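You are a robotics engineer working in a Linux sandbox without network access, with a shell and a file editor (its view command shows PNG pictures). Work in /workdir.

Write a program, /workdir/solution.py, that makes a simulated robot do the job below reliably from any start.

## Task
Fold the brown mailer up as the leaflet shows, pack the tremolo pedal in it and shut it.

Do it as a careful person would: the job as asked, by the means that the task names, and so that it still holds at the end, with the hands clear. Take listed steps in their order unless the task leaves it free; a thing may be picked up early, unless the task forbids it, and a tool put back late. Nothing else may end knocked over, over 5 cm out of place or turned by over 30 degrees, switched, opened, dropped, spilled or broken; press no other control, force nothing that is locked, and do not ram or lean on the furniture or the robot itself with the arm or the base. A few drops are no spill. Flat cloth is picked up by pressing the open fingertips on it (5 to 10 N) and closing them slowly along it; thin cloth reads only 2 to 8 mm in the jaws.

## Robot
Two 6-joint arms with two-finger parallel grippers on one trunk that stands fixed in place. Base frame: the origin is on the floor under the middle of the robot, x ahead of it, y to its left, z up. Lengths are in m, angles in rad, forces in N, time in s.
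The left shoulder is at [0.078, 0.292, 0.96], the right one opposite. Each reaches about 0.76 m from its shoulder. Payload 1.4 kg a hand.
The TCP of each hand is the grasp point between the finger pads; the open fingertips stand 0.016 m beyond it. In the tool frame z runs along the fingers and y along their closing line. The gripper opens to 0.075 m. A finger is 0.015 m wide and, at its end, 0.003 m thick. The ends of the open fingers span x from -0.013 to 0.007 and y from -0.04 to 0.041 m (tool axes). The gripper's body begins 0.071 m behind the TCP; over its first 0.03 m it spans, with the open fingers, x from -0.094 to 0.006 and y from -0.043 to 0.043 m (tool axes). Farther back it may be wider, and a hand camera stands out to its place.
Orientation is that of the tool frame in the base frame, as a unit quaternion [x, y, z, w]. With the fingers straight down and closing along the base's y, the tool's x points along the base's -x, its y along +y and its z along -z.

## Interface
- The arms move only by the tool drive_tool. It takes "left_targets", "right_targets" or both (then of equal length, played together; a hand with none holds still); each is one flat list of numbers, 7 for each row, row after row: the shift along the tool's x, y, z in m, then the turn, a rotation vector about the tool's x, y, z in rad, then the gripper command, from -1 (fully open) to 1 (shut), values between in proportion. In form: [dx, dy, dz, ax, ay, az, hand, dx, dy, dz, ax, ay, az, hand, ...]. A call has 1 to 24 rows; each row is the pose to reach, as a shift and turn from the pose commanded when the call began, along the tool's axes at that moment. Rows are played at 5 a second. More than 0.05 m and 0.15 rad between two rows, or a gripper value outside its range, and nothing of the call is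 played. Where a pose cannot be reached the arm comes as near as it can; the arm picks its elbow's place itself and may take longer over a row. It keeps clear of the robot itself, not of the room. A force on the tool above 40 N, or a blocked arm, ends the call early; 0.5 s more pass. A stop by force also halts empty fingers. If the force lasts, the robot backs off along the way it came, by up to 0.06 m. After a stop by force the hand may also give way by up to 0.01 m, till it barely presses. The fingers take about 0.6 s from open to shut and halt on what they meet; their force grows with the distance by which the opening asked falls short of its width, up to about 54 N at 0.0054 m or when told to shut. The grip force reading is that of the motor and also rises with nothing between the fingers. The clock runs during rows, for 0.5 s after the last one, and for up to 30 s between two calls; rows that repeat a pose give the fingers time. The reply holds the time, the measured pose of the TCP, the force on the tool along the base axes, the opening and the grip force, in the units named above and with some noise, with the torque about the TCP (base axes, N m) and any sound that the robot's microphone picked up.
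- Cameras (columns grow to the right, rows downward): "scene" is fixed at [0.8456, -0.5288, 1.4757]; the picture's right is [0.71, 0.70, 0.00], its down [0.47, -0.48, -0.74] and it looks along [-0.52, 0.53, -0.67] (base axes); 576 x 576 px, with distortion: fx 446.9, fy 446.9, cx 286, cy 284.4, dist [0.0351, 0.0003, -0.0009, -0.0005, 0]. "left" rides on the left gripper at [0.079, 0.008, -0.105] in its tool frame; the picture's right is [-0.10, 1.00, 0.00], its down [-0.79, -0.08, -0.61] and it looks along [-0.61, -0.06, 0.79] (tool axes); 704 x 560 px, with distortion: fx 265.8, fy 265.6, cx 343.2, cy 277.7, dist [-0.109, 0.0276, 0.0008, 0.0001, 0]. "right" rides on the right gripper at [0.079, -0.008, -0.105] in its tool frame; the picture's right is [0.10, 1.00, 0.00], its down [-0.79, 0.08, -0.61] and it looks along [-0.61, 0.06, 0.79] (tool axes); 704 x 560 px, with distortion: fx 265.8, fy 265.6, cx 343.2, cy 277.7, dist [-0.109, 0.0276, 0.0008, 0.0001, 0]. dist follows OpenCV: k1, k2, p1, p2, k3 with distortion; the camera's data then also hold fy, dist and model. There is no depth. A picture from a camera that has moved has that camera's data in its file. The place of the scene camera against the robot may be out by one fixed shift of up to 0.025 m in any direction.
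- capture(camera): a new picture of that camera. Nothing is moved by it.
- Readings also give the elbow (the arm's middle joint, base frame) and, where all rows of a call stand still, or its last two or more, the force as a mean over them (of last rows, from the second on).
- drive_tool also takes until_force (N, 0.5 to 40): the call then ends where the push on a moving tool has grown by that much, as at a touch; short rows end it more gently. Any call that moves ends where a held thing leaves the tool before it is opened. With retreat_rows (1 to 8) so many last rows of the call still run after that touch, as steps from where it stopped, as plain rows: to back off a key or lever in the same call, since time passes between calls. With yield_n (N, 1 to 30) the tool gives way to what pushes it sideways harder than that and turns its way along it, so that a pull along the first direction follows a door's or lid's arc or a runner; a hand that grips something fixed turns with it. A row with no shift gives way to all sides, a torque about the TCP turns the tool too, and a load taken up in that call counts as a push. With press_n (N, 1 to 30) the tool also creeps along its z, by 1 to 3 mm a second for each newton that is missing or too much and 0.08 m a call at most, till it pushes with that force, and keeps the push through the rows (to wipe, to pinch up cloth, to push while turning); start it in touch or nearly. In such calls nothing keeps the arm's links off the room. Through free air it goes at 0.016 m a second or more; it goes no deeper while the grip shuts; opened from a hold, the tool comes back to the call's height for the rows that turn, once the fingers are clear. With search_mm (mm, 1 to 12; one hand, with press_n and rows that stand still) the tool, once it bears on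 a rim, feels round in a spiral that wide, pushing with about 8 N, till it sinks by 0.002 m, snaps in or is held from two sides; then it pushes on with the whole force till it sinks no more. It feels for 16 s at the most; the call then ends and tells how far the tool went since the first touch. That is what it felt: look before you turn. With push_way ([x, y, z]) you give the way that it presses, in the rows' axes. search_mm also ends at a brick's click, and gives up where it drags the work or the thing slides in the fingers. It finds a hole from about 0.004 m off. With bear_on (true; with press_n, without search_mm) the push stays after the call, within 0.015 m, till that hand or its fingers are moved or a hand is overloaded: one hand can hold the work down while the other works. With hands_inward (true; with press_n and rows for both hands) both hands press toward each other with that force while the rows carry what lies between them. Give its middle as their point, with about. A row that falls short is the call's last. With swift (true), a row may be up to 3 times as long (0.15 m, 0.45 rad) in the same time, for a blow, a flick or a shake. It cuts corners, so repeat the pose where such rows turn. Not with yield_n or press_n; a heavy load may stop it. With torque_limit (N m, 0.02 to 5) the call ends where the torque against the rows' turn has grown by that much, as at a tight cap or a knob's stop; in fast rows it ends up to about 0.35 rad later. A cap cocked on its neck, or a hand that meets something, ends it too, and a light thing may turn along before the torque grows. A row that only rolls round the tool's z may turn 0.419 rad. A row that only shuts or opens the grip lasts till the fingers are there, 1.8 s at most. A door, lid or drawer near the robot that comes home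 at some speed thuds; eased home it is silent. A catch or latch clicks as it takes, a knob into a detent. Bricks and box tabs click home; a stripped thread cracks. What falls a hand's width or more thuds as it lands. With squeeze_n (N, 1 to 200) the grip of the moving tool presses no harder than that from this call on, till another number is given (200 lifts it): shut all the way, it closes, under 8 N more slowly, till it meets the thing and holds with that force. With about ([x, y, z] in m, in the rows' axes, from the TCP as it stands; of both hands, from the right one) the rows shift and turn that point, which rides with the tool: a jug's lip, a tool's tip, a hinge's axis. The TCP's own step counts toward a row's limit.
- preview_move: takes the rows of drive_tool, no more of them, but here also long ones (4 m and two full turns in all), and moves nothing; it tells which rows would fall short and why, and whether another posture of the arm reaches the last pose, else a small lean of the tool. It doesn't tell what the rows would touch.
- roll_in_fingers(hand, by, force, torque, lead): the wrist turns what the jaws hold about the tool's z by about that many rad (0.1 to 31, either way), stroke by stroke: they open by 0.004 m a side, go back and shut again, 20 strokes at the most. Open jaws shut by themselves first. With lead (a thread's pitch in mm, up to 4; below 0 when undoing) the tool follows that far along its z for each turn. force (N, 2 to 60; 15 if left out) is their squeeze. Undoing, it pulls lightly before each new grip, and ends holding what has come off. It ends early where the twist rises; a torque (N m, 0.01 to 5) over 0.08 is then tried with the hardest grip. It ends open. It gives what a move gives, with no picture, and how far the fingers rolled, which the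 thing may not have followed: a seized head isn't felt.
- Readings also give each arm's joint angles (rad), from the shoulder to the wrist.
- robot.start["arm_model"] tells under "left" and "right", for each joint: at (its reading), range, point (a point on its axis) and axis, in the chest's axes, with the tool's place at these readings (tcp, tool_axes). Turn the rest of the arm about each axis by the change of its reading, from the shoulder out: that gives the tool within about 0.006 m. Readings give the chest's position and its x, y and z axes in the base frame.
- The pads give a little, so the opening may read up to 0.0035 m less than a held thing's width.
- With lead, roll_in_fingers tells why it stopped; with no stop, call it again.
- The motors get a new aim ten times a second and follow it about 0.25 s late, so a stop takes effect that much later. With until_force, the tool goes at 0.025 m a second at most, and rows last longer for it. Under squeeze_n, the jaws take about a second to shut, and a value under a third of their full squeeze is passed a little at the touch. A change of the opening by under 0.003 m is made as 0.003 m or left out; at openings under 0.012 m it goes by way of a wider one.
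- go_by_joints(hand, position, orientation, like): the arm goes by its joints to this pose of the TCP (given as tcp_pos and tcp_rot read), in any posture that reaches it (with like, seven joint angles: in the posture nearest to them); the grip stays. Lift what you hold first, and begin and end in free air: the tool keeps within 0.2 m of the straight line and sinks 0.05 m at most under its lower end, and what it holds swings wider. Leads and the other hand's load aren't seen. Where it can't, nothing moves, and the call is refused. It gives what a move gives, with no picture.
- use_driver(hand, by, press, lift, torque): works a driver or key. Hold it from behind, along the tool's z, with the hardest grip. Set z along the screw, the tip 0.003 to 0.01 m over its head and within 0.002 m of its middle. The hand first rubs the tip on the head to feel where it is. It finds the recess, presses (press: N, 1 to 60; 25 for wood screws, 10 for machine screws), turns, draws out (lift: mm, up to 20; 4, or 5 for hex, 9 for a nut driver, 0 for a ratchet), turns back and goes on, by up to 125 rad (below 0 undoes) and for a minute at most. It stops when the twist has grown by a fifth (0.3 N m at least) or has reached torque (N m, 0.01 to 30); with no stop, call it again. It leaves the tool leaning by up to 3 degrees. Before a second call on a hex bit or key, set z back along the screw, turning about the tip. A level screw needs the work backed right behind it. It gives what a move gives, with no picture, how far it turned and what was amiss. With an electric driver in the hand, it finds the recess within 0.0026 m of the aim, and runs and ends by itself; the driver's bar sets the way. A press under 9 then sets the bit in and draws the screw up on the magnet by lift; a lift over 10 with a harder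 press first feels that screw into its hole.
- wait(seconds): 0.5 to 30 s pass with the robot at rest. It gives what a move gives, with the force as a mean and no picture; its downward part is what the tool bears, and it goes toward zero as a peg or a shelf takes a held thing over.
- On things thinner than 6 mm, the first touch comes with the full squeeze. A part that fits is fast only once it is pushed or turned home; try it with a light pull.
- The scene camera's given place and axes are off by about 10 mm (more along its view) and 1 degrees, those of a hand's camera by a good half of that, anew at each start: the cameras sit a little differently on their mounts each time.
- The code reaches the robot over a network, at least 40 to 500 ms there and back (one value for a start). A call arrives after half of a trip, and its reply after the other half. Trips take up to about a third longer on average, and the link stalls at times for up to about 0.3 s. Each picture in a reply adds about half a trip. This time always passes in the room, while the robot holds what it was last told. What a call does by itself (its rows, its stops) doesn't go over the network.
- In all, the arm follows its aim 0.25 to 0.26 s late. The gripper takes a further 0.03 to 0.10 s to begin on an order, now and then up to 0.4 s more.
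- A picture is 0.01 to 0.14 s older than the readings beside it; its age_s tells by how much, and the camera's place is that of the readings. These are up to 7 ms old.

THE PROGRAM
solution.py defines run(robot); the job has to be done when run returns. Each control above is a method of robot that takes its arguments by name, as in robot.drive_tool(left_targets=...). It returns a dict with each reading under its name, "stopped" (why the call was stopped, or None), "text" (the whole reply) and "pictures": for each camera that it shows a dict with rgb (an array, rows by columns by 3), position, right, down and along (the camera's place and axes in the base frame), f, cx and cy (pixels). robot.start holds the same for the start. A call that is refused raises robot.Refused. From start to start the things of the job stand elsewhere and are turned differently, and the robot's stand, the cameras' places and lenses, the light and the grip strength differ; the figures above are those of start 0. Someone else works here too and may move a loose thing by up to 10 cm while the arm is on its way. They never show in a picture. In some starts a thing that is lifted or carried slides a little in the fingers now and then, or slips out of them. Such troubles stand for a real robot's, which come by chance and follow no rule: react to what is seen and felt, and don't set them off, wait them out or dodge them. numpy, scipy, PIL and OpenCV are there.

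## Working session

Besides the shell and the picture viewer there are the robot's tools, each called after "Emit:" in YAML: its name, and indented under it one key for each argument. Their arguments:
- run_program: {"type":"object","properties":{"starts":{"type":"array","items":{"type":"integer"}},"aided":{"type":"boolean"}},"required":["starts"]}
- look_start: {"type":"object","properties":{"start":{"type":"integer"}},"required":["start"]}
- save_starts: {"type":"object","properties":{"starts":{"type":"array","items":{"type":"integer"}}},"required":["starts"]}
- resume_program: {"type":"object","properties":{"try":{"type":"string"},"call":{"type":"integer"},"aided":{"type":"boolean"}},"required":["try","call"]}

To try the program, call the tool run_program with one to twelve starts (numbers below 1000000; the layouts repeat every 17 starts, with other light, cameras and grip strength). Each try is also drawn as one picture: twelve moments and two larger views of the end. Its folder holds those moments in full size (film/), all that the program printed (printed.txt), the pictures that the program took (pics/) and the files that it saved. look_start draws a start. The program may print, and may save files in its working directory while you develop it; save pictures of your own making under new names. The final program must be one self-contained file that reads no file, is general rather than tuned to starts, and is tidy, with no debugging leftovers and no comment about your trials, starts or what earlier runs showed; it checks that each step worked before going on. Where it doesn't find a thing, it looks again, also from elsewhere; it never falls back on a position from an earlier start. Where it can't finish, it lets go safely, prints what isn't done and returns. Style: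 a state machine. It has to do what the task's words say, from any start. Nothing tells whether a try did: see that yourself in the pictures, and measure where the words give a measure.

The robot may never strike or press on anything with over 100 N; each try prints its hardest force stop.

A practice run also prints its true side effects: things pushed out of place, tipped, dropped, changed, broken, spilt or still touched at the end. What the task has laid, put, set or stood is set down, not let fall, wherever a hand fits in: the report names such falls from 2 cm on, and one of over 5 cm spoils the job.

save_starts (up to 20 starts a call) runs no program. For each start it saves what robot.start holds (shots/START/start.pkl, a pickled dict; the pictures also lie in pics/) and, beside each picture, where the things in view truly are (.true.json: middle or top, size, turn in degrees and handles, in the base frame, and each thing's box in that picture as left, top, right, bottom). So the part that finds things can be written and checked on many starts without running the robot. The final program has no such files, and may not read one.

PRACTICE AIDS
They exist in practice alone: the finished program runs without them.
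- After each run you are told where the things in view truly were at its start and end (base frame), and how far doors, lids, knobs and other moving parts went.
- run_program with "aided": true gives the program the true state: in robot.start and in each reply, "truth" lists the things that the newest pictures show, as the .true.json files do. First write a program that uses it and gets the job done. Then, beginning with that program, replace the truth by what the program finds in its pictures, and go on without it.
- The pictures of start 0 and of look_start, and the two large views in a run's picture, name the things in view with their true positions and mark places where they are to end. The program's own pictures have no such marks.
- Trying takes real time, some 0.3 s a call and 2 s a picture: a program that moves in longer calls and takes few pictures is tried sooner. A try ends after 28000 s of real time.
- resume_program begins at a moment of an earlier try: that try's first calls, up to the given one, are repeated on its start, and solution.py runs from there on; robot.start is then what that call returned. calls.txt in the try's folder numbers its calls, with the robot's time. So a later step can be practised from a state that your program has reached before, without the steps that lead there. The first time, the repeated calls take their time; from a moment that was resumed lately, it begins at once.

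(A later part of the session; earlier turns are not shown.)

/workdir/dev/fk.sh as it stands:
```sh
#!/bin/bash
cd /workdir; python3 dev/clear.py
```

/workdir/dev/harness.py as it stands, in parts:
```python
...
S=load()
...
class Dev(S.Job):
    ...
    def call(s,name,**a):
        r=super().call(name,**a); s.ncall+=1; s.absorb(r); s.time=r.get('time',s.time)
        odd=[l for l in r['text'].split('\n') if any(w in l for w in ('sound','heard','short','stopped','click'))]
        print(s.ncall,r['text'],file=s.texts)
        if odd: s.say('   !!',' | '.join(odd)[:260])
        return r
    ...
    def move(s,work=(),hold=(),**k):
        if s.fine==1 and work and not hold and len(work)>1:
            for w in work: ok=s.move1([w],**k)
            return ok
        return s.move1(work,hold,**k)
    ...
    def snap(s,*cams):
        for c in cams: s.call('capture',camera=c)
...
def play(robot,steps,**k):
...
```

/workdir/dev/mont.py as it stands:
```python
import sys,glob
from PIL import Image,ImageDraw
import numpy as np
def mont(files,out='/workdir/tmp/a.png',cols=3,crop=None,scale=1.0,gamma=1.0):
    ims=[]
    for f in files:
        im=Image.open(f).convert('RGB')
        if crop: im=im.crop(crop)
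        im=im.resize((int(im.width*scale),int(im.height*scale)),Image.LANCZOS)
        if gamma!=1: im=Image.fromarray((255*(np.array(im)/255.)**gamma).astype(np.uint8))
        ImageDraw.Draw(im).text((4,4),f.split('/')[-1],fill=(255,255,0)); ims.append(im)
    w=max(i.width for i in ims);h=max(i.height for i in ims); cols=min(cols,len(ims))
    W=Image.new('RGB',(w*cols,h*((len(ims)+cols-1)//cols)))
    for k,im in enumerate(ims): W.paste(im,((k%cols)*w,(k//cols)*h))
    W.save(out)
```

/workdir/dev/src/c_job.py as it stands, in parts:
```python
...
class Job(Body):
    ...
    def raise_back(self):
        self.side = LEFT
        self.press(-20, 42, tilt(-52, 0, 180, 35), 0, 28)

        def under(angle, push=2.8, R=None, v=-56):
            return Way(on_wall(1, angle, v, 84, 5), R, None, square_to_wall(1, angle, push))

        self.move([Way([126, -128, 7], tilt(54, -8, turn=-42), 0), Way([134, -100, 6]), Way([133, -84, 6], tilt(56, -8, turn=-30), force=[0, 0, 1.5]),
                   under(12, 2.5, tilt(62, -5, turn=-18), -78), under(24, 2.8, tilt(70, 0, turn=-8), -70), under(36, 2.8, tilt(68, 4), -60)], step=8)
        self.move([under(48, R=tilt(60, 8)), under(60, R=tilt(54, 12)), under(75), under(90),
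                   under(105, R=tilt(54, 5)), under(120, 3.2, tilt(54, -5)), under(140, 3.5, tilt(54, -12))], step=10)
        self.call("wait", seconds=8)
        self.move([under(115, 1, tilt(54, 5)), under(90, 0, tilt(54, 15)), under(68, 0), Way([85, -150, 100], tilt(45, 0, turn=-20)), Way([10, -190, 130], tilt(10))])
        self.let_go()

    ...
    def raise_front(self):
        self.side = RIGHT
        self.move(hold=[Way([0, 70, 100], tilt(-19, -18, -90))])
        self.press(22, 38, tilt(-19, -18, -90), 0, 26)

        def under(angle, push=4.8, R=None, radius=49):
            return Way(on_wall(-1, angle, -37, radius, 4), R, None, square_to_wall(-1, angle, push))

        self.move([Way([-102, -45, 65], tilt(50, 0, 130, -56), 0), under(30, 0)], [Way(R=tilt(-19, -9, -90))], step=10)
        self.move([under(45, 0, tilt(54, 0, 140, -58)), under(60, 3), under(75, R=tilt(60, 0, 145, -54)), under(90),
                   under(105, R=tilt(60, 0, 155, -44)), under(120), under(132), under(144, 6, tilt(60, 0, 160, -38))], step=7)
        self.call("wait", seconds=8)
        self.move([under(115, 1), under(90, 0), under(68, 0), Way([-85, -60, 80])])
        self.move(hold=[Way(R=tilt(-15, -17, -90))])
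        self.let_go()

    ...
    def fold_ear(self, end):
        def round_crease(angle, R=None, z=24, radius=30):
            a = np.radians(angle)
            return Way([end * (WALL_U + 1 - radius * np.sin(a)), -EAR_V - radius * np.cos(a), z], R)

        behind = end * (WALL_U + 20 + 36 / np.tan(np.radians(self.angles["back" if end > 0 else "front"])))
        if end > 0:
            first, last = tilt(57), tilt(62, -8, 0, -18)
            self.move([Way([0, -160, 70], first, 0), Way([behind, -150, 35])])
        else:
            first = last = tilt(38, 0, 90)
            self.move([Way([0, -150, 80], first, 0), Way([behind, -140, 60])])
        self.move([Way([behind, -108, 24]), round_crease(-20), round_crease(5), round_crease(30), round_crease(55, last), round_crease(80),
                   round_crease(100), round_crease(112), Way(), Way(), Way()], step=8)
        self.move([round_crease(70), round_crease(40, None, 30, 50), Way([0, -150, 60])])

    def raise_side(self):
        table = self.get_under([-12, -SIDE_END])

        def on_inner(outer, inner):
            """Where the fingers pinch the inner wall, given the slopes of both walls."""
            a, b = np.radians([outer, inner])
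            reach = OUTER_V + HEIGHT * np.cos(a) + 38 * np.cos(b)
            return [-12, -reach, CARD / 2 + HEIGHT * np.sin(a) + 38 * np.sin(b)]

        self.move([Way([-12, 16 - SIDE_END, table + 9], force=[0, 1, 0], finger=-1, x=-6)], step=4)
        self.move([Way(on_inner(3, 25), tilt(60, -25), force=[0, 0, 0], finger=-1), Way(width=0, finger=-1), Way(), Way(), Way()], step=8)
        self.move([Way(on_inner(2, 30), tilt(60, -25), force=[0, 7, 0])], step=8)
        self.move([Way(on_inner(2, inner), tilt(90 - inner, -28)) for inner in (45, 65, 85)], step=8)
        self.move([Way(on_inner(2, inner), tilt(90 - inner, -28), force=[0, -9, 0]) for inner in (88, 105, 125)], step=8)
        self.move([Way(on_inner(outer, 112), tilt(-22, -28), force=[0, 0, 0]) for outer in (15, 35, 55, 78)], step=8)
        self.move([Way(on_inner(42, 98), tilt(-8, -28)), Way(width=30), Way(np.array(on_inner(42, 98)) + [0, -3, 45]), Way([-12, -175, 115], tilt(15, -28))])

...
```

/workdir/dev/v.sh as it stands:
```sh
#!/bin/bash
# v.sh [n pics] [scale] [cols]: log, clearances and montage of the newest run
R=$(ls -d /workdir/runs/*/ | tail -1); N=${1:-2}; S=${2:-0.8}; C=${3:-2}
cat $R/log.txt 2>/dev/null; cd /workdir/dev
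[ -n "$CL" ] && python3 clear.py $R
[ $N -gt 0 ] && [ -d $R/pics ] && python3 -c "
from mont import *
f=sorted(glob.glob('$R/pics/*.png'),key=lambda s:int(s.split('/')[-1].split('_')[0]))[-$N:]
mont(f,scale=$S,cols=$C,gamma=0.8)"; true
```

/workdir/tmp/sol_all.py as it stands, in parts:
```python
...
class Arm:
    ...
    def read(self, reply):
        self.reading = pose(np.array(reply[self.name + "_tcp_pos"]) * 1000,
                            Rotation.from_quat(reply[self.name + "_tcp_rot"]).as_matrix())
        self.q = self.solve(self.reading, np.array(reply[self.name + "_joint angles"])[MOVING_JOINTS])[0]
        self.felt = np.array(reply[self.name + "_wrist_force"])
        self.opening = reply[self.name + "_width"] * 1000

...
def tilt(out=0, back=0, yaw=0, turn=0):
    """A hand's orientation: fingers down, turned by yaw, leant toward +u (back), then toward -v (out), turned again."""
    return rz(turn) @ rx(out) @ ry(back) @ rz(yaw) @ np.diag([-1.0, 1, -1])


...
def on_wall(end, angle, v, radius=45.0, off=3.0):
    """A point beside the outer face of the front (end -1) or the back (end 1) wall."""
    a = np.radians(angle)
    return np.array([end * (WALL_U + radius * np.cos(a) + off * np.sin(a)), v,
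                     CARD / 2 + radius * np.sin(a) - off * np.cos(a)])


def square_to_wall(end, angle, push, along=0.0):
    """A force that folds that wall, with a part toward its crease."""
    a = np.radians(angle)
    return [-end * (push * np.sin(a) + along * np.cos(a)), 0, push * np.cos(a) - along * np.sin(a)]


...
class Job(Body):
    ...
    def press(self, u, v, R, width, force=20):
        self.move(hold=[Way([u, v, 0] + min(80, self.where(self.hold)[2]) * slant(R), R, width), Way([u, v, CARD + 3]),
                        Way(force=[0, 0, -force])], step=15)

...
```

```bash
cd /workdir; cat > solution.py <<'E'
import sys; sys.path.insert(0,'/workdir/dev')
from harness import *
Way=S.Way; tilt=S.tilt; on_wall=S.on_wall; square_to_wall=S.square_to_wall
def fine(j): j.fine=1
def mid(j): j.fine=2
def coarse(j): j.fine=0
def pic(j): j.snap('scene')
def deep(self):
        self.side = -1
        self.move(hold=[Way([0, 70, 100], tilt(-19, -18, -90))])
        self.press(26, 45, tilt(-19, -18, -90), 0, 26)
        def under(angle, push=4.8, R=None, radius=49):
            return Way(on_wall(-1, angle, -37, radius, 4), R, None, square_to_wall(-1, angle, push))
        self.move([Way([-102, -45, 65], tilt(50, 0, 130, -56), 0), under(60, 0)], [Way(R=tilt(-19, -9, -90))], step=10)
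        self.move([under(75, 1,R=tilt(60, 0, 145, -54)), under(90,1),
                   under(105,2, R=tilt(60, 0, 155, -44)), under(120,3), under(132), under(144, 6, tilt(60, 0, 160, -38))], step=7)
        for a,f in ((150,8),(155,11),(160,14),(165,18)):
            self.move([under(a,f)],settle=1)
        self.call("wait", seconds=8)
        self.move([under(140, 3),under(115, 1), under(90, 0), under(68, 0), Way([-85, -60, 80])])
def run(robot):
    play(robot,['locate',mid,deep])
E
dev/fk.sh
```

```text
11 deep r elbow 11
```

Emit:
resume_program:
  try: "048_start15"
  call: 47
  aided: true

```text
start 15: the program ran to its end; ended at 156 s after 11 calls; force stops 0; side effects: pedal box is still touched; picture: runs/053_start15/film.png
truly, at the start (base frame, m): brown mailer middle [0.38, 0.055, 0.741], turned -80.0 degrees; tremolo pedal middle [0.605, -0.161, 0.756], turned 73.0 degrees; brown mailer inside top [0.384, 0.055, 0.743], turned -80.0 degrees; brown mailer left front ear middle [0.29, 0.141, 0.741], turned to -0.0 degrees (shut 90.0, open 0.0); brown mailer left outer wall middle [0.361, 0.166, 0.741], turned to -0.0 degrees (shut 90.0, open 0.0); brown mailer front wall middle [0.306, 0.042, 0.741], turned to 0.0 degrees (shut 90.0, open 0.0); brown mailer right front ear middle [0.324, -0.056, 0.741], turned to -0.0 degrees (shut 90.0, open 0.0); brown mailer left wall top middle [0.355, 0.198, 0.741], turned to -0.0 degrees (shut 90.0, open 0.0); brown mailer right inner wall middle [0.41, -0.119, 0.741], turned to -0.0 degrees (shut 90.0, open 0.0); brown mailer right wall top middle [0.404, -0.088, 0.741], turned to -0.0 degrees (shut 90.0, open 0.0); brown mailer right outer wall middle [0.399, -0.056, 0.741],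 turned to -0.0 degrees (shut 90.0, open 0.0); brown mailer left inner wall middle [0.35, 0.229, 0.741], turned to -0.0 degrees (shut 90.0, open 0.0); brown mailer left back ear middle [0.436, 0.166, 0.741], turned to 0.0 degrees (shut 90.0, open 0.0); brown mailer back wall middle [0.454, 0.068, 0.741], turned to -0.0 degrees (shut 90.0, open 0.0); brown mailer right back ear middle [0.469, -0.031, 0.741], turned to 0.0 degrees (shut 90.0, open 0.0); brown mailer left lid wing middle [0.511, 0.172, 0.741], turned to 0.0 degrees (shut 90.0, open 0.0)
truly, at the end (base frame, m): brown mailer middle [0.39, 0.055, 0.741], turned -83.0 degrees; tremolo pedal middle [0.605, -0.161, 0.756], turned 73.0 degrees; brown mailer inside top [0.394, 0.056, 0.743], turned -83.0 degrees; brown mailer left back ear middle [0.434, 0.161, 0.767], turned to -1.2 degrees (shut 90.0, open 0.0); brown mailer back wall middle [0.446, 0.062, 0.769], turned to 70.5 degrees (shut 90.0, open 0.0); brown mailer left outer wall middle [0.377, 0.167, 0.742], turned to 0.1 degrees (shut 90.0, open 0.0); brown mailer right front ear middle [0.346, -0.047, 0.77], turned to -36.2 degrees (shut 90.0, open 0.0); brown mailer front wall middle [0.346, 0.05, 0.77], turned to 95.1 degrees (shut 90.0, open 0.0); brown mailer left front ear middle [0.322, 0.143, 0.77], turned to -40.8 degrees (shut 90.0, open 0.0); brown mailer left wall top middle [0.373, 0.199, 0.742], turned to -0.0 degrees (shut 90.0, open 0.0); brown mailer left lid wing middle [0.451, 0.154, 0.841], turned to 24.4 degrees (shut 90.0, open 0.0); brown mailer lid middle [0.47, 0.065, 0.839], turned to 0.0 degrees (shut 90.0, open 0.0); brown mailer left inner wall middle [0.369, 0.23, 0.742], turned to -0.0 degrees (shut 90.0, open 0.0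); brown mailer right outer wall middle [0.403, -0.057, 0.742], turned to 0.1 degrees (shut 90.0, open 0.0); brown mailer right wall top middle [0.407, -0.089, 0.742], turned to -0.0 degrees (shut 90.0, open 0.0); brown mailer right back ear middle [0.458, -0.038, 0.767], turned to -1.2 degrees (shut 90.0, open 0.0)
truly, parts that move: brown mailer left front ear turns from 90 (shut) to 0 (open) degrees: -0 at the start, -72.1 to -0 on the way, -40.8 at the end; brown mailer left outer wall turns from 90 (shut) to 0 (open) degrees: -0 at the start, -0 to 0.1 on the way, 0.1 at the end; brown mailer front wall turns from 90 (shut) to 0 (open) degrees: 0 at the start, 0 to 159.1 on the way, 95.1 at the end; brown mailer right front ear turns from 90 (shut) to 0 (open) degrees: -0 at the start, -64.6 to -0 on the way, -36.2 at the end; brown mailer left wall top turns from 90 (shut) to 0 (open) degrees: -0 at the start, -0 to -0 on the way, -0 at the end; brown mailer right inner wall turns from 90 (shut) to 0 (open) degrees: -0 at the start, -0 to -0 on the way, -0 at the end; brown mailer right wall top turns from 90 (shut) to 0 (open) degrees: -0 at the start, -0 to -0 on the way, -0 at the end; brown mailer right outer wall turns from 90 (shut) to 0 (open) degrees: -0 at the start, -0 to 0.1 on the way, 0.1 at the end
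```

```bash
cd /workdir; dev/v.sh 0
```

```text
== locate call 48 t=128 lfe-6 F84 rfe-6 B70 lw24
49 deep: L[0,71,100] F[0,1,0] w0 
50 press: L[18,53,-3] F[-1,0,26] w0 
51 deep: R[-75,-40,41] F[-2,-1,1] w0 L[19,53,-1] F[-1,0,25] w0 
52 deep: R[-9,-41,31] F[-9,-3,9] w0 lfe-18 F144 rfe-18
53 deep: R[-6,-41,27] F[-9,-4,10] w0 lfe-32 F148 rfe-32
54 deep: R[-5,-41,23] F[-5,0,9] w0 lfe-51 F153 rfe-51
55 deep: R[-4,-42,17] F[-6,-1,14] w0 lfe-69 F158 rfe-64
56 deep: R[-4,-42,14] F[-13,-3,24] w0 lfe-72 F159
58 deep: R[-83,-62,80] F[0,0,-1] w0 box[2,0,1,0,0] lfe-41 F95 rfe-36
```

```bash
cd /workdir; cat > solution.py <<'E'
import sys; sys.path.insert(0,'/workdir/dev')
from harness import *
Way=S.Way; tilt=S.tilt; on_wall=S.on_wall; square_to_wall=S.square_to_wall
def fine(j): j.fine=1
def mid(j): j.fine=2
def coarse(j): j.fine=0
def pic(j): j.snap('scene')
def both(self):
    self.move([Way([0,-140,40],tilt(38,0,90),44),Way([0,-118,14]),Way([0,-90,14]),Way([0,-75,14],width=50),Way([0,-62,13],width=60),Way([0,-56,12],width=68),Way([0,-54,12],width=75),Way(),Way(),Way()],step=8)
    self.snap('scene')
    self.move([Way([0,-62,14],width=50),Way([0,-85,14],width=40),Way([0,-120,20]),Way([0,-150,60])],step=10)
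def run(robot):
    play(robot,['locate',fine,both,mid,'square_walls'])
E
dev/fk.sh
```

```text
(no output)
```

Emit:
resume_program:
  try: "050_start15"
  call: 85
  aided: true

```text
start 15: the program ran to its end; ended at 215 s after 22 calls; force stops 0; side effects: pedal box is still touched; picture: runs/054_start15/film.png
truly, at the start (base frame, m): brown mailer middle [0.38, 0.055, 0.741], turned -80.0 degrees; tremolo pedal middle [0.605, -0.161, 0.756], turned 73.0 degrees; brown mailer inside top [0.384, 0.055, 0.743], turned -80.0 degrees; brown mailer left front ear middle [0.29, 0.141, 0.741], turned to -0.0 degrees (shut 90.0, open 0.0); brown mailer left outer wall middle [0.361, 0.166, 0.741], turned to -0.0 degrees (shut 90.0, open 0.0); brown mailer front wall middle [0.306, 0.042, 0.741], turned to 0.0 degrees (shut 90.0, open 0.0); brown mailer right front ear middle [0.324, -0.056, 0.741], turned to -0.0 degrees (shut 90.0, open 0.0); brown mailer left wall top middle [0.355, 0.198, 0.741], turned to -0.0 degrees (shut 90.0, open 0.0); brown mailer right inner wall middle [0.41, -0.119, 0.741], turned to -0.0 degrees (shut 90.0, open 0.0); brown mailer right wall top middle [0.404, -0.088, 0.741], turned to -0.0 degrees (shut 90.0, open 0.0); brown mailer right outer wall middle [0.399, -0.056, 0.741], turned to -0.0 degrees (shut 90.0, open 0.0); brown mailer left inner wall middle [0.35, 0.229, 0.741], turned to -0.0 degrees (shut 90.0, open 0.0); brown mailer left back ear middle [0.436, 0.166, 0.741], turned to 0.0 degrees (shut 90.0, open 0.0); brown mailer back wall middle [0.454, 0.068, 0.741], turned to -0.0 degrees (shut 90.0, open 0.0); brown mailer right back ear middle [0.469, -0.031, 0.741], turned to 0.0 degrees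 (shut 90.0, open 0.0); brown mailer left lid wing middle [0.511, 0.172, 0.741], turned to 0.0 degrees (shut 90.0, open 0.0)
truly, at the end (base frame, m): brown mailer middle [0.388, 0.054, 0.741], turned -84.0 degrees; tremolo pedal middle [0.605, -0.161, 0.756], turned 73.0 degrees; brown mailer inside top [0.392, 0.054, 0.743], turned -84.0 degrees; brown mailer left outer wall middle [0.376, 0.166, 0.742], turned to 0.2 degrees (shut 90.0, open 0.0); brown mailer left front ear middle [0.326, 0.148, 0.769], turned to -6.9 degrees (shut 90.0, open 0.0); brown mailer left back ear middle [0.43, 0.159, 0.768], turned to -1.2 degrees (shut 90.0, open 0.0); brown mailer front wall middle [0.339, 0.049, 0.77], turned to 84.5 degrees (shut 90.0, open 0.0); brown mailer back wall middle [0.44, 0.059, 0.77], turned to 78.5 degrees (shut 90.0, open 0.0); brown mailer left wall top middle [0.373, 0.198, 0.742], turned to -0.1 degrees (shut 90.0, open 0.0); brown mailer right wall top middle [0.403, -0.09, 0.742], turned to -0.0 degrees (shut 90.0, open 0.0); brown mailer right lid wing middle [0.466, -0.031, 0.842], turned to -1.1 degrees (shut 90.0, open 0.0); brown mailer right inner wall middle [0.406, -0.122, 0.742], turned to -0.0 degrees (shut 90.0, open 0.0); brown mailer right outer wall middle [0.4, -0.058, 0.742], turned to 0.0 degrees (shut 90.0, open 0.0); brown mailer right front ear middle [0.367, -0.029, 0.771], turned to 89.3 degrees (shut 90.0, open 0.0); brown mailer right back ear middle [0.429, -0.023, 0.772], turned to 87.3 degrees (shut 90.0, open 0.0); brown mailer left lid wing middle [0.438, 0.151, 0.844], turned to 24.3 degrees (shut 90.0, open 0.0)
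truly, parts that move: brown mailer left front ear turns from 90 (shut) to 0 (open) degrees: -0 at the start, -7.5 to -0 on the way, -6.9 at the end; brown mailer left outer wall turns from 90 (shut) to 0 (open) degrees: -0 at the start, -0 to 0.2 on the way, 0.2 at the end; brown mailer front wall turns from 90 (shut) to 0 (open) degrees: 0 at the start, 0 to 91.9 on the way, 84.5 at the end; brown mailer right front ear turns from 90 (shut) to 0 (open) degrees: -0 at the start, -6.2 to 157.1 on the way, 89.3 at the end; brown mailer left wall top turns from 90 (shut) to 0 (open) degrees: -0 at the start, -0.1 to -0 on the way, -0.1 at the end; brown mailer right inner wall turns from 90 (shut) to 0 (open) degrees: -0 at the start, -0 to -0 on the way, -0 at the end; brown mailer right wall top turns from 90 (shut) to 0 (open) degrees: -0 at the start, -0 to -0 on the way, -0 at the end; brown mailer right outer wall turns from 90 (shut) to 0 (open) degrees: -0 at the start, -0 to 0.1 on the way, 0 at the end
```

```bash
cd /workdir; dev/v.sh 0
```

```text
== locate call 86 t=175 lfe-7 F84 rfe69 B75 rbe60 lw24
87 both: R[0,-139,40] F[2,0,-1] w44 
88 both: R[-1,-120,15] F[-1,-1,1] w44 
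89 both: R[-2,-93,15] F[-1,-1,0] w44 rfe74 B74 rbe78
90 both: R[-2,-80,15] F[-1,-2,1] w50 F83 rfe107 B73 rbe100
91 both: R[-2,-71,11] F[-2,-3,2] w60 F78 rfe135 B71 rbe123
92 both: R[-2,-65,10] F[-2,-3,1] w68 F75 rfe150 rbe141
93 both: R[0,-61,10] F[-1,-3,2] w75 F72 rfe157 B67 rbe154
94 both: R[0,-61,10] F[-2,-3,1] w75 
95 both: R[0,-61,10] F[0,-2,1] w75 
96 both: R[0,-61,10] F[-1,-2,0] w75 
98 both: R[-1,-66,12] F[1,0,-1] w50 rfe133 rbe128
99 both: R[0,-87,13] F[1,1,0] w40 rfe93 rbe92
100 both: R[1,-121,19] F[0,1,-1] w40 rfe89 rbe87
101 both: R[0,-152,58] F[0,1,-1] w40 
103 square_wal: R[-60,-131,79] F[-1,0,-2] w0 F84
104 square_wal: R[80,-75,30] F[1,-1,0] w0 
106 square_wal: R[0,-141,79] F[1,-1,-1] w0 B78
== square_walls call 107 t=215 lfe-7 F84 rfe89 B78 rbe87 lw24
```

```bash
cd /workdir; python3 - <<'E'
p='dev/src/c_job.py'; s=open(p).read()
s=s.replace('''    def raise_side(self):''','''    def set_ears(self):
        """Spread both ears nearly flat against their walls, so that they spring back to a right angle."""
        self.move([Way([0, -140, 40], tilt(38, 0, 90), 44), Way([0, -118, 14]), Way([0, -90, 14]), Way([0, -75, 14], width=50),
                   Way([0, -62, 13], width=60), Way([0, -56, 12], width=68), Way([0, -54, 12], width=75)], step=8, settle=12)
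        self.move([Way([0, -62, 14], width=50), Way([0, -85, 14], width=40), Way([0, -120, 20]), Way([0, -150, 60])], step=10)

    def raise_side(self):''')
open(p,'w').write(s)
E
cat > solution.py <<'E'
import sys; sys.path.insert(0,'/workdir/dev')
from harness import *
Way=S.Way; tilt=S.tilt; on_wall=S.on_wall; square_to_wall=S.square_to_wall
def fine(j): j.fine=1
def mid(j): j.fine=2
def coarse(j): j.fine=0
def pic(j): j.snap('scene')
def run(robot):
    play(robot,['locate',mid,'raise_side','locate',fine,'roll_side',pic])
E
dev/fk.sh
```

```text
9 raise_side L.plate R.m4 3; L.f-11 R.m4 1
10 raise_side L.f-10 R.m5 1; L.f-11 R.m5 0; L.plate R.m5 1; L.cyl R.m5 0
11 raise_side L.f-11 R.m5 0
21 roll_side L.f-11 R.m5 7
22 roll_side L.f-11 R.m5 7
23 roll_side L.f-11 R.m5 10
33 roll_side L.plate R.m5 9
```

Emit:
resume_program:
  try: "054_start15"
  call: 107
  aided: true

```text
start 15: the program ran to its end; ended at 272 s after 35 calls; force stops 0; side effects: pedal box is still touched; pedal box right inner is still touched; picture: runs/055_start15/film.png
truly, at the start (base frame, m): brown mailer middle [0.38, 0.055, 0.741], turned -80.0 degrees; tremolo pedal middle [0.605, -0.161, 0.756], turned 73.0 degrees; brown mailer inside top [0.384, 0.055, 0.743], turned -80.0 degrees; brown mailer left front ear middle [0.29, 0.141, 0.741], turned to -0.0 degrees (shut 90.0, open 0.0); brown mailer left outer wall middle [0.361, 0.166, 0.741], turned to -0.0 degrees (shut 90.0, open 0.0); brown mailer front wall middle [0.306, 0.042, 0.741], turned to 0.0 degrees (shut 90.0, open 0.0); brown mailer right front ear middle [0.324, -0.056, 0.741], turned to -0.0 degrees (shut 90.0, open 0.0); brown mailer left wall top middle [0.355, 0.198, 0.741],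 turned to -0.0 degrees (shut 90.0, open 0.0); brown mailer right inner wall middle [0.41, -0.119, 0.741], turned to -0.0 degrees (shut 90.0, open 0.0); brown mailer right wall top middle [0.404, -0.088, 0.741], turned to -0.0 degrees (shut 90.0, open 0.0); brown mailer right outer wall middle [0.399, -0.056, 0.741], turned to -0.0 degrees (shut 90.0, open 0.0); brown mailer left inner wall middle [0.35, 0.229, 0.741], turned to -0.0 degrees (shut 90.0, open 0.0); brown mailer left back ear middle [0.436, 0.166, 0.741], turned to 0.0 degrees (shut 90.0, open 0.0); brown mailer back wall middle [0.454, 0.068, 0.741], turned to -0.0 degrees (shut 90.0, open 0.0); brown mailer right back ear middle [0.469, -0.031, 0.741], turned to 0.0 degrees (shut 90.0, open 0.0); brown mailer left lid wing middle [0.511, 0.172, 0.741], turned to 0.0 degrees (shut 90.0, open 0.0)
truly, at the end (base frame, m): brown mailer middle [0.387, 0.052, 0.741], turned -85.0 degrees; tremolo pedal middle [0.605, -0.161, 0.756], turned 73.0 degrees; brown mailer inside top [0.391, 0.052, 0.743], turned -85.0 degrees; brown mailer right inner wall middle [0.395, -0.036, 0.805], turned to 65.3 degrees (shut 90.0, open 0.0); brown mailer right wall top middle [0.398, -0.063, 0.793], turned to 40.9 degrees (shut 90.0, open 0.0); brown mailer left outer wall middle [0.377, 0.164, 0.742], turned to 0.6 degrees (shut 90.0, open 0.0); brown mailer right front ear middle [0.365, -0.03, 0.771], turned to 89.2 degrees (shut 90.0, open 0.0); brown mailer left front ear middle [0.327, 0.147, 0.769], turned to -6.8 degrees (shut 90.0, open 0.0); brown mailer left back ear middle [0.43, 0.156, 0.768], turned to -1.1 degrees (shut 90.0, open 0.0); brown mailer right outer wall middle [0.396, -0.047, 0.766], turned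 to 55.5 degrees (shut 90.0, open 0.0); brown mailer front wall middle [0.338, 0.048, 0.77], turned to 84.3 degrees (shut 90.0, open 0.0); brown mailer back wall middle [0.439, 0.057, 0.77], turned to 78.3 degrees (shut 90.0, open 0.0); brown mailer right back ear middle [0.427, -0.025, 0.772], turned to 87.3 degrees (shut 90.0, open 0.0); brown mailer left wall top middle [0.374, 0.196, 0.742], turned to -0.1 degrees (shut 90.0, open 0.0); brown mailer right lid wing middle [0.464, -0.034, 0.842], turned to -1.1 degrees (shut 90.0, open 0.0); brown mailer left lid wing middle [0.438, 0.148, 0.844], turned to 24.2 degrees (shut 90.0, open 0.0)
truly, parts that move: brown mailer left front ear turns from 90 (shut) to 0 (open) degrees: -0 at the start, -6.9 to -0 on the way, -6.8 at the end; brown mailer left outer wall turns from 90 (shut) to 0 (open) degrees: -0 at the start, -0 to 0.6 on the way, 0.6 at the end; brown mailer front wall turns from 90 (shut) to 0 (open) degrees: 0 at the start, 0 to 84.5 on the way, 84.3 at the end; brown mailer right front ear turns from 90 (shut) to 0 (open) degrees: -0 at the start, -0 to 157.1 on the way, 89.2 at the end; brown mailer left wall top turns from 90 (shut) to 0 (open) degrees: -0 at the start, -0.1 to -0 on the way, -0.1 at the end; brown mailer right inner wall turns from 90 (shut) to 0 (open) degrees: -0 at the start, -0 to 111.5 on the way, 65.3 at the end; brown mailer right wall top turns from 90 (shut) to 0 (open) degrees: -0 at the start, -0 to 74.7 on the way, 40.9 at the end; brown mailer right outer wall turns from 90 (shut) to 0 (open) degrees: -0 at the start, -0 to 90.4 on the way, 55.5 at the end
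```

```bash
cd /workdir; dev/v.sh 1 1.2 1
```

```text
== locate call 108 t=216 lfe-7 F84 rfe89 B78 rbe87 lw24
109 get_under: R[-12,-211,7] F[1,0,1] w40 L-1
110 get_under: R[-13,-211,-3] F[1,-1,7] w40 
111 get_under: R[-15,-199,10] F[0,0,0] w40 ri2 rt3 ro5
112 raise_side: R[-15,-188,6] F[0,-1,-1] w40 ro6
113 raise_side: R[-12,-174,23] F[0,3,0] w2 ri12 rt11
114 raise_side: R[-14,-171,25] F[0,-4,1] w2 ri10 ro9
115 raise_side: R[-13,-141,44] F[1,-6,1] w2 ri8 rt68
116 raise_side: R[-14,-128,40] F[-5,3,2] w2 ri52 rt62 ro11
117 raise_side: R[-13,-82,92] F[-1,-2,-4] w2 ri13 rt20 ro78
118 raise_side: R[-14,-176,115] F[1,0,-1] w30 ri22 rt32 ro36
== raise_side call 119 t=244 lfe-7 F84 rfe89 ri22 rt32 ro36 B78 rbe87 lw24
== locate call 120 t=245 lfe-7 F84 rfe89 ri22 rt32 ro36 B78 rbe87 lw24
121 roll_side: R[-3,-191,30] F[0,-1,1] w66 
122 roll_side: R[-4,-136,21] F[-1,-2,1] w66 ri31 rt48 ro56
123 roll_side: R[-2,-106,33] F[0,-1,-1] w66 rt47 ro68
124 roll_side: R[-3,-90,34] F[0,-2,1] w66 ri29 rt41 ro81
125 roll_side: R[-2,-47,81] F[0,-1,-1] w60 ri30 rt46 ro83
126 roll_side: R[-1,-39,62] F[0,0,0] w52 ri37 rt58 ro90 rbe90
127 roll_side: R[0,-38,48] F[-1,-2,2] w46 ri44 rt69
128 roll_side: R[1,-44,34] F[0,-1,3] w39 ri59 rt75
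129 roll_side: R[1,-53,26] F[0,-1,2] w31 ri75
130 roll_side: R[0,-63,22] F[0,-1,2] w20 ri94 rt72
131 roll_side: R[0,-69,22] F[1,0,1] w14 ri102
132 roll_side: R[0,-80,21] F[0,0,1] w9 ri112 rt68
133 roll_side: R[0,-80,21] F[1,1,0] w9 
134 roll_side: R[0,-80,21] F[1,2,0] w9 
135 roll_side: R[0,-80,21] F[2,1,0] w9 
136 roll_side: R[-2,-80,15] F[1,0,10] w9 
137 roll_side: R[-6,-82,3] F[4,2,10] w9 ri110 rt70
138 roll_side: R[-3,-80,8] F[1,2,-7] w9 
139 roll_side: R[-2,-78,12] F[0,2,-1] w26 ri103 rt65
140 roll_side: R[-20,-81,75] F[1,0,-1] w26 ri65 rt41 ro56 rbe87
== roll_side call 141 t=272 lfe-7 F84 rfe89 ri65 rt41 ro56 B78 rbe87 lw24
```

View /workdir/tmp/a.png

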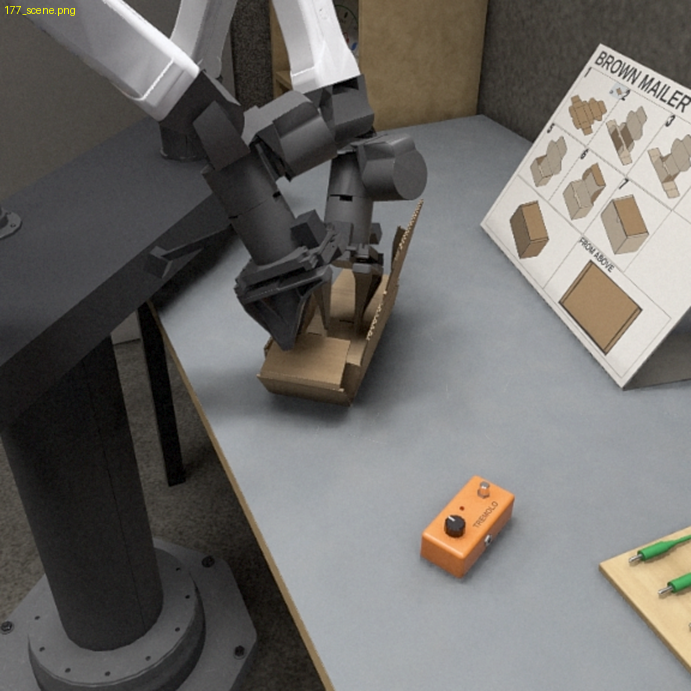

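```bash
cd /workdir; python3 - <<'E'
p='dev/src/c_job.py'; s=open(p).read()
s=s.replace('''        def under(angle, push=2.8, R=None, v=-56):
            return Way(on_wall(1, angle, v, 84, 5), R, None, square_to_wall(1, angle, push))''','''        def under(angle, push=2.8, R=None, v=-56, radius=84):
            return Way(on_wall(1, angle, v, radius, 5), R, None, square_to_wall(1, angle, push))''')
s=s.replace('''under(120, 3.2, tilt(54, -5)), under(140, 3.5, tilt(54, -12))], step=10)''','''under(120, 3.2, tilt(54, -5)), under(140, 4, tilt(54, -12), radius=78),
                   under(152, 8, radius=74)], step=10)''')
s=s.replace('''self.move([under(115, 1, tilt(54, 5)), under(90, 0, tilt(54, 15)), under(68, 0), Way([85''','''self.move([under(135, 2), under(115, 1, tilt(54, 5)), under(90, 0, tilt(54, 15)), under(74, 0), Way([85''')
s=s.replace('''under(132), under(144, 6, tilt(60, 0, 160, -38))], step=7)''','''under(132), under(144, 6, tilt(60, 0, 160, -38)), under(152, 9)], step=7)''')
s=s.replace('''self.move([under(115, 1), under(90, 0), under(68, 0), Way([-85, -60, 80])])''','''self.move([under(135, 2), under(115, 1), under(90, 0), under(72, 0), Way([-85, -60, 80])])''')
s=s.replace('WALL_U + 20 + 36','WALL_U + 28 + 36').replace('round_crease(-20), round_crease(5)','round_crease(-25), round_crease(5)')
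s=s.replace('''round_crease(100), round_crease(112), Way(), Way(), Way()], step=8)''','''round_crease(100), round_crease(112)], step=8, settle=1)''')
open(p,'w').write(s)
E
cat > solution.py <<'E'
import sys; sys.path.insert(0,'/workdir/dev')
from harness import *
Way=S.Way; tilt=S.tilt; on_wall=S.on_wall; square_to_wall=S.square_to_wall
def fine(j): j.fine=1
def mid(j): j.fine=2
def coarse(j): j.fine=0
def pic(j): j.snap('scene')
def run(robot):
    play(robot,[coarse,'locate','lift_wing','locate','raise_back','locate','lift_front','locate','raise_front','locate','brace',('fold_ear',-1),('fold_ear',1),'set_ears',
      'locate','raise_side','square_walls','locate',fine,'roll_side',pic])
E
dev/fk.sh
```

```text
12 raise_back l.plate leaflet -10; l.m6 leaflet -2
31 raise_fron cmd L.plate R.f10 15
33 raise_fron r elbow 11
61 raise_side L.cyl R.m5 6
```

Emit:
resume_program:
  try: "035_start15"
  call: 2
  aided: true

```text
start 15: the program ran to its end; ended at 250 s after 93 calls; force stops 0; side effects: pedal box is still touched; pedal box right back ear is still touched; pedal box right inner is still touched; picture: runs/056_start15/film.png
truly, at the start (base frame, m): brown mailer middle [0.38, 0.055, 0.741], turned -80.0 degrees; tremolo pedal middle [0.605, -0.161, 0.756], turned 73.0 degrees; brown mailer inside top [0.384, 0.055, 0.743], turned -80.0 degrees; brown mailer left front ear middle [0.29, 0.141, 0.741], turned to -0.0 degrees (shut 90.0, open 0.0); brown mailer left outer wall middle [0.361, 0.166, 0.741], turned to -0.0 degrees (shut 90.0, open 0.0); brown mailer front wall middle [0.306, 0.042, 0.741], turned to 0.0 degrees (shut 90.0, open 0.0); brown mailer right front ear middle [0.324, -0.056, 0.741], turned to -0.0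 degrees (shut 90.0, open 0.0); brown mailer left wall top middle [0.355, 0.198, 0.741], turned to -0.0 degrees (shut 90.0, open 0.0); brown mailer right inner wall middle [0.41, -0.119, 0.741], turned to -0.0 degrees (shut 90.0, open 0.0); brown mailer right wall top middle [0.404, -0.088, 0.741], turned to -0.0 degrees (shut 90.0, open 0.0); brown mailer right outer wall middle [0.399, -0.056, 0.741], turned to -0.0 degrees (shut 90.0, open 0.0); brown mailer left inner wall middle [0.35, 0.229, 0.741], turned to -0.0 degrees (shut 90.0, open 0.0); brown mailer left back ear middle [0.436, 0.166, 0.741], turned to 0.0 degrees (shut 90.0, open 0.0); brown mailer back wall middle [0.454, 0.068, 0.741], turned to -0.0 degrees (shut 90.0, open 0.0); brown mailer right back ear middle [0.469, -0.031, 0.741], turned to 0.0 degrees (shut 90.0, open 0.0); brown mailer left lid wing middle [0.511, 0.172, 0.741], turned to 0.0 degrees (shut 90.0, open 0.0)
truly, at the end (base frame, m): brown mailer middle [0.367, 0.045, 0.753], turned -102.0 degrees; tremolo pedal middle [0.605, -0.161, 0.756], turned 73.0 degrees; brown mailer inside top [0.371, 0.044, 0.754], turned -102.0 degrees; brown mailer right wall top middle [0.348, -0.039, 0.823], turned to 6.8 degrees (shut 90.0, open 0.0); brown mailer right outer wall middle [0.349, -0.038, 0.791], turned to 80.8 degrees (shut 90.0, open 0.0); brown mailer right inner wall middle [0.35, -0.033, 0.854], turned to 9.1 degrees (shut 90.0, open 0.0); brown mailer right back ear middle [0.384, -0.038, 0.793], turned to 86.2 degrees (shut 90.0, open 0.0); brown mailer right front ear middle [0.32, -0.024, 0.791], turned to 88.6 degrees (shut 90.0, open 0.0); brown mailer left outer wall middle [0.39, 0.154, 0.743], turned to 3.4 degrees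 (shut 90.0, open 0.0); brown mailer left front ear middle [0.333, 0.156, 0.768], turned to -16.9 degrees (shut 90.0, open 0.0); brown mailer left back ear middle [0.441, 0.133, 0.769], turned to -0.9 degrees (shut 90.0, open 0.0); brown mailer front wall middle [0.317, 0.059, 0.781], turned to 81.0 degrees (shut 90.0, open 0.0); brown mailer right lid wing middle [0.422, -0.051, 0.861], turned to -1.2 degrees (shut 90.0, open 0.0); brown mailer back wall middle [0.42, 0.036, 0.781], turned to 75.0 degrees (shut 90.0, open 0.0); brown mailer left wall top middle [0.397, 0.186, 0.741], turned to 4.0 degrees (shut 90.0, open 0.0); brown mailer left lid wing middle [0.452, 0.13, 0.844], turned to 24.8 degrees (shut 90.0, open 0.0)
truly, parts that move: brown mailer left front ear turns from 90 (shut) to 0 (open) degrees: -0 at the start, -34.5 to 0.3 on the way, -16.9 at the end; brown mailer left outer wall turns from 90 (shut) to 0 (open) degrees: -0 at the start, -0 to 3.4 on the way, 3.4 at the end; brown mailer front wall turns from 90 (shut) to 0 (open) degrees: 0 at the start, 0 to 148.4 on the way, 81 at the end; brown mailer right front ear turns from 90 (shut) to 0 (open) degrees: -0 at the start, -34.5 to 160.2 on the way, 88.6 at the end; brown mailer left wall top turns from 90 (shut) to 0 (open) degrees: -0 at the start, -0.2 to 4 on the way, 4 at the end; brown mailer right inner wall turns from 90 (shut) to 0 (open) degrees: -0 at the start, -0.1 to 51.2 on the way, 9.1 at the end; brown mailer right wall top turns from 90 (shut) to 0 (open) degrees: -0 at the start, -0.1 to 68.9 on the way, 6.8 at the end; brown mailer right outer wall turns from 90 (shut) to 0 (open) degrees: -0 at the start, -0 to 87.2 on the way, 80.8 at the end
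```

```bash
cd /workdir; dev/v.sh 1 1.2 1
```

```text
== locate call 3 t=5 
5 press: R[73,20,-15] F[1,0,23] w0 
6 get_under: L[134,-121,8] F[-1,0,0] w40 
7 get_under: L[135,-121,-2] F[-1,0,7] w40 
8 get_under: L[140,-115,9] F[-1,-1,-1] w40 lw11
9 lift_wing: L[140,-134,13] F[1,0,0] w40 lw25
10 let_go: R[68,40,45] F[1,-1,-1] w0 
== lift_wing call 11 t=32 lw25
== locate call 12 t=34 lw25
13 press: R[-31,50,-11] F[5,-4,18] w0 
14 raise_back: L[122,-64,42] F[3,-4,-2] w0 box[4,-4,-4,0,1] B33 lw34 L4
15 raise_back: L[-2,-50,54] F[8,-2,14] w0 box[4,-4,-4,0,0] lbe-9 B140 rbe-9 lw25 rw-13 L-8
17 raise_back: L[9,-189,128] F[0,0,0] w0 box[3,-4,-4,0,0] lbe-1 B82 rbe-1 rw-1 L1
18 let_go: R[-57,98,84] F[1,0,-1] w0 box[3,-4,-4,0,0] 
== raise_back call 19 t=67 B82 lw25
== locate call 20 t=68 B82 lw25
21 lift_front: R[-110,-41,66] F[-1,0,0] w36 L[30,14,182] F[0,1,0] w0 
22 lift_front: L[131,14,162] F[-1,0,0] w0 box[2,0,0,11,10] B72
23 lift_front: R[-86,-44,30] F[-1,0,2] w12 box[4,0,0,13,11] 
24 lift_front: L[-9,131,180] F[0,0,-1] w0 box[4,0,0,13,11] 
25 lift_front: R[-84,-43,33] F[0,1,3] w3 box[-2,-2,-1,0,0] F45
26 lift_front: R[-31,-40,45] F[0,-2,13] w2 box[8,2,0,0,0] F100
27 lift_front: R[-91,-40,72] F[0,2,-1] w36 box[7,1,-1,0,0] F49
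== lift_front call 28 t=94 F49 B73 lw25
== locate call 29 t=95 F49 B73 lw25
30 raise_fron: L[-1,71,100] F[-1,1,-1] w0 
31 press: L[12,44,-2] F[-1,0,26] w0 
32 raise_fron: R[-91,-39,21] F[-1,-1,2] w0 L[14,45,0] F[-1,-1,25] w0 
33 raise_fron: R[-5,-41,28] F[-11,-6,14] w0 box[2,0,1,0,0] lfe-26 F147 rfe-26
35 raise_fron: R[-85,-59,81] F[0,0,-1] w0 box[2,0,1,0,0] lfe-17 F88 rfe-17
36 raise_fron: L[14,43,0] F[1,0,24] w0 box[2,0,1,0,0] 
37 let_go: L[-1,57,84] F[1,0,-1] w0 box[2,0,1,0,0] 
== raise_front call 38 t=124 lfe-17 F88 rfe-17 B73 lw25
== locate call 39 t=126 lfe-17 F88 rfe-17 B73 lw25
40 brace: L[2,85,101] F[-2,0,0] w36 
41 press: L[-8,52,0] F[0,2,27] w36 
== brace call 42 t=132 lfe-17 F88 rfe-17 B73 lw25
43 fold_ear: R[-78,-141,59] F[1,-1,-1] w0 
44 fold_ear: R[-28,-88,22] F[-2,-15,15] w0 F93 rfe78
45 fold_ear: R[-2,-151,59] F[0,0,-1] w0 F88 rfe38
== fold_ear[-1] call 46 t=143 lfe-17 F88 rfe38 B73 lw25
47 fold_ear: R[86,-150,36] F[-2,0,1] w0 
48 fold_ear: R[18,-70,24] F[0,-3,1] w0 B78 rbe108
49 fold_ear: R[1,-151,58] F[0,0,-2] w0 rbe54
== fold_ear[1] call 50 t=155 lfe-17 F88 rfe38 B78 rbe54 lw25
52 set_ears: R[-1,-61,10] F[0,-2,2] w75 F74 rfe160 B70 rbe154
53 set_ears: R[0,-150,57] F[0,0,0] w40 rfe90 rbe86
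== set_ears call 54 t=170 lfe-17 F74 rfe90 B70 rbe86 lw25
== locate call 55 t=171 lfe-17 F74 rfe90 B70 rbe86 lw25
56 get_under: R[-12,-209,8] F[0,-1,1] w40 
57 get_under: R[-13,-210,-3] F[0,-1,6] w40 
58 get_under: R[-15,-198,10] F[0,0,1] w40 rt3 ro5
59 raise_side: R[-14,-188,7] F[1,0,0] w40 ri3
60 raise_side: R[-14,-173,23] F[-1,4,1] w2 ri11 rt10 ro8
61 raise_side: R[-15,-169,27] F[2,-2,0] w2 
62 raise_side: R[-14,-141,42] F[0,-7,2] w2 ri8 rt69
63 raise_side: R[-13,-129,40] F[-5,3,0] w2 ri51 rt63
64 raise_side: R[-15,-81,91] F[0,-2,-4] w2 ri12 rt20 ro79
65 raise_side: R[-13,-176,113] F[2,-1,0] w30 ri20 rt31 ro36
== raise_side call 66 t=200 lfe-17 F74 rfe90 ri20 rt31 ro36 B70 rbe86 lw25
68 square_wal: R[-60,-131,78] F[0,0,-1] w0 F88
69 square_wal: R[81,-74,29] F[3,-1,-1] w0 box[6,-1,4,0,0] rt26 ro20
71 square_wal: R[10,-141,76] F[4,1,-3] w0 box[-13,-8,-9,0,0] ri13 rt19 ro40 B78
== square_walls call 72 t=222 lfe-17 F87 rfe90 ri13 rt19 ro40 B78 rbe86 lw25
== locate call 73 t=223 lfe-17 F87 rfe90 ri13 rt19 ro40 B78 rbe86 lw25
74 roll_side: R[-3,-190,30] F[0,1,1] w66 box[-7,0,-5,0,0] F84 ri17 rt26 ro19
75 roll_side: R[-4,-135,19] F[-1,-1,2] w66 box[-7,0,-5,0,0] ro24
76 roll_side: R[-3,-107,29] F[0,-1,-1] w66 box[-7,0,-5,0,0] rt27 ro52
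77 roll_side: R[-2,-95,30] F[-2,-7,2] w67 box[-6,0,-5,0,0] ri11 rt12 ro68
78 roll_side: R[-1,-53,73] F[1,-1,-2] w60 box[-6,0,-5,0,0] ri14 ro69
79 roll_side: R[-3,-46,57] F[0,-1,-2] w51 box[-6,0,-5,0,0] ri17 rt19 ro74
80 roll_side: R[-3,-45,44] F[-2,-1,0] w47 box[-6,0,-5,0,0] ro78 L-1
81 roll_side: R[-2,-48,31] F[-3,-2,4] w40 box[-6,0,-5,0,0] ri21 rt22 ro85 rbe88
82 roll_side: R[-1,-55,30] F[-2,-2,22] w37 box[-6,0,-5,0,0] ri26 rt14 ro87
83 roll_side: R[-4,-74,26] F[1,-6,16] w37 box[-6,0,-5,0,0] ri29 rt31 ro71 rbe86
84 roll_side: R[-5,-87,22] F[3,-6,13] w37 box[-6,0,-5,0,0] rt42 ro61
85 roll_side: R[-4,-99,21] F[0,-4,7] w38 box[-6,0,-5,0,0] rfe85 ri31 rt47 ro56 rbe83
86 roll_side: R[-4,-99,21] F[1,-3,6] w38 box[-6,0,-5,0,0] 
87 roll_side: R[-4,-99,21] F[1,-3,6] w38 box[-6,0,-5,0,0] 
88 roll_side: R[-4,-99,21] F[0,-4,6] w38 box[-6,0,-5,0,0] 
89 roll_side: R[-6,-103,13] F[2,-6,14] w39 box[-6,0,-5,0,0] rfe81 ri36 rt52 ro49 rbe77
90 roll_side: R[-9,-107,6] F[0,-4,26] w41 box[-6,0,-5,0,0] rfe79 ri39 rt56 ro45 rbe74
91 roll_side: R[-6,-104,10] F[2,-5,8] w41 box[-6,0,-5,0,0] ri40 rt54
92 roll_side: R[-6,-104,13] F[1,-7,9] w39 box[-6,0,-5,0,0] F82 rfe78 ri43 rt49 ro47
93 roll_side: R[-16,-90,68] F[4,-1,-16] w33 box[-14,-1,-9,6,12] lo3 F81 rfe89 lt4 ri9 rt7 ro81 B75 rbe86
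== roll_side call 94 t=249 lfe-17 lo3 F81 rfe89 lt4 ri9 rt7 ro81 B75 rbe86 lw25
```

View /workdir/tmp/a.png

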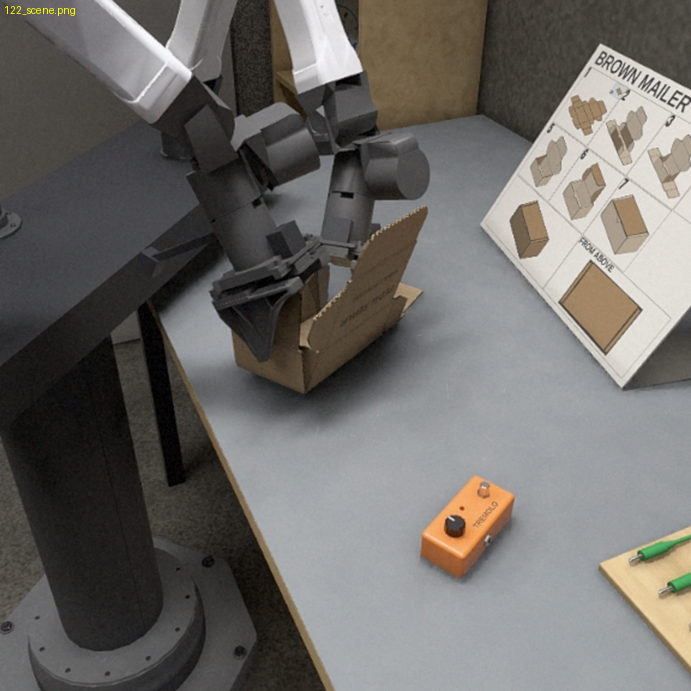

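```bash
cd /workdir/dev; python3 clear.py last | cut -c1-220 | head -40
```

```text
5 press r.f10~B 1
6 get_under r.f10~B 1
7 get_under l.f-10~lw 0; r.f10~B 1
8 get_under l.f10~lw 0; r.f10~B 1
9 lift_wing r.f10~B 1
14 raise_back l.plate leaflet -10; l.m6 leaflet -2; l.f10~L 0; l.f10~lw 0
15 raise_back l.f-10~L 0; l.f10~lw 0; r.plate~L 0; r.plate~rw 0
22 lift_front l.f-11~T 0
23 lift_front l.f-11~T 0
25 lift_front r.f-10~F 0
26 lift_front r.f-10~F 0
33 raise_fron cmd L.plate R.f10 13; r.f10~F 0
44 fold_ear l.f-11~F 2; l.f-11~lfe 3; r.f10~rfe 0
48 fold_ear r.f10~rbe 0
52 set_ears r.f10~rfe 0; r.f-10~rbe 0
57 get_under r.f10~ri 0
59 raise_side r.f-10~ri 0
60 raise_side r.f10~ri 0
61 raise_side r.f10~ri 0
62 raise_side r.f10~ri 0
63 raise_side L.cyl R.m5 2; r.f11~rfe 1; r.f-10~ri 0
64 raise_side L.m4 R.m5 10; r.f-10~ri 0
69 square_wal r.cam~ri 2
71 square_wal r.f10~ri 0
75 roll_side r.f-10~ro 1; r.f-10~rt 1; r.f-10~ri 3
76 roll_side r.f-10~ro 0; r.f-10~rt 2
77 roll_side r.f-10~rbe 1; r.f-10~ro 0; r.plate~ri 0
78 roll_side r.f-10~rbe 3; r.f-10~ro 0; r.f-10~rt 1; r.plate~ri 0
79 roll_side r.f-10~rbe 0; r.f-10~ro 0; r.f-10~rt 0; r.f-10~ri 0
80 roll_side r.f-10~rbe 1; r.f-10~ro 0; r.f-10~rt 0; r.f-10~ri 0
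81 roll_side r.f-10~rbe 1; r.f-10~ro 0; r.f-10~rt 0; r.f-10~ri 0
82 roll_side r.f-10~rbe 1; r.f-10~ro 0; r.f-10~rt 0; r.f11~ri 0
83 roll_side r.f-10~rbe 0; r.f-11~ro 0; r.f-11~rt 0; r.f-10~ri 0
84 roll_side r.f-10~rbe 0; r.f-11~ri 0
85 roll_side r.f-10~rfe 0; r.f-10~rbe 0; r.f11~ri 0
86 roll_side r.f-10~rfe 0; r.f-10~rbe 0; r.f11~ri 0
87 roll_side r.f-10~rfe 0; r.f-10~rbe 0; r.f11~ri 0
88 roll_side r.f-10~rfe 0; r.f-10~rbe 0; r.f11~ri 0
89 roll_side r.f-10~rfe 0; r.f-10~rbe 0; r.f11~ri 0
90 roll_side r.f-10~rfe 0; r.f-10~rbe 0; r.f11~ri 0
```

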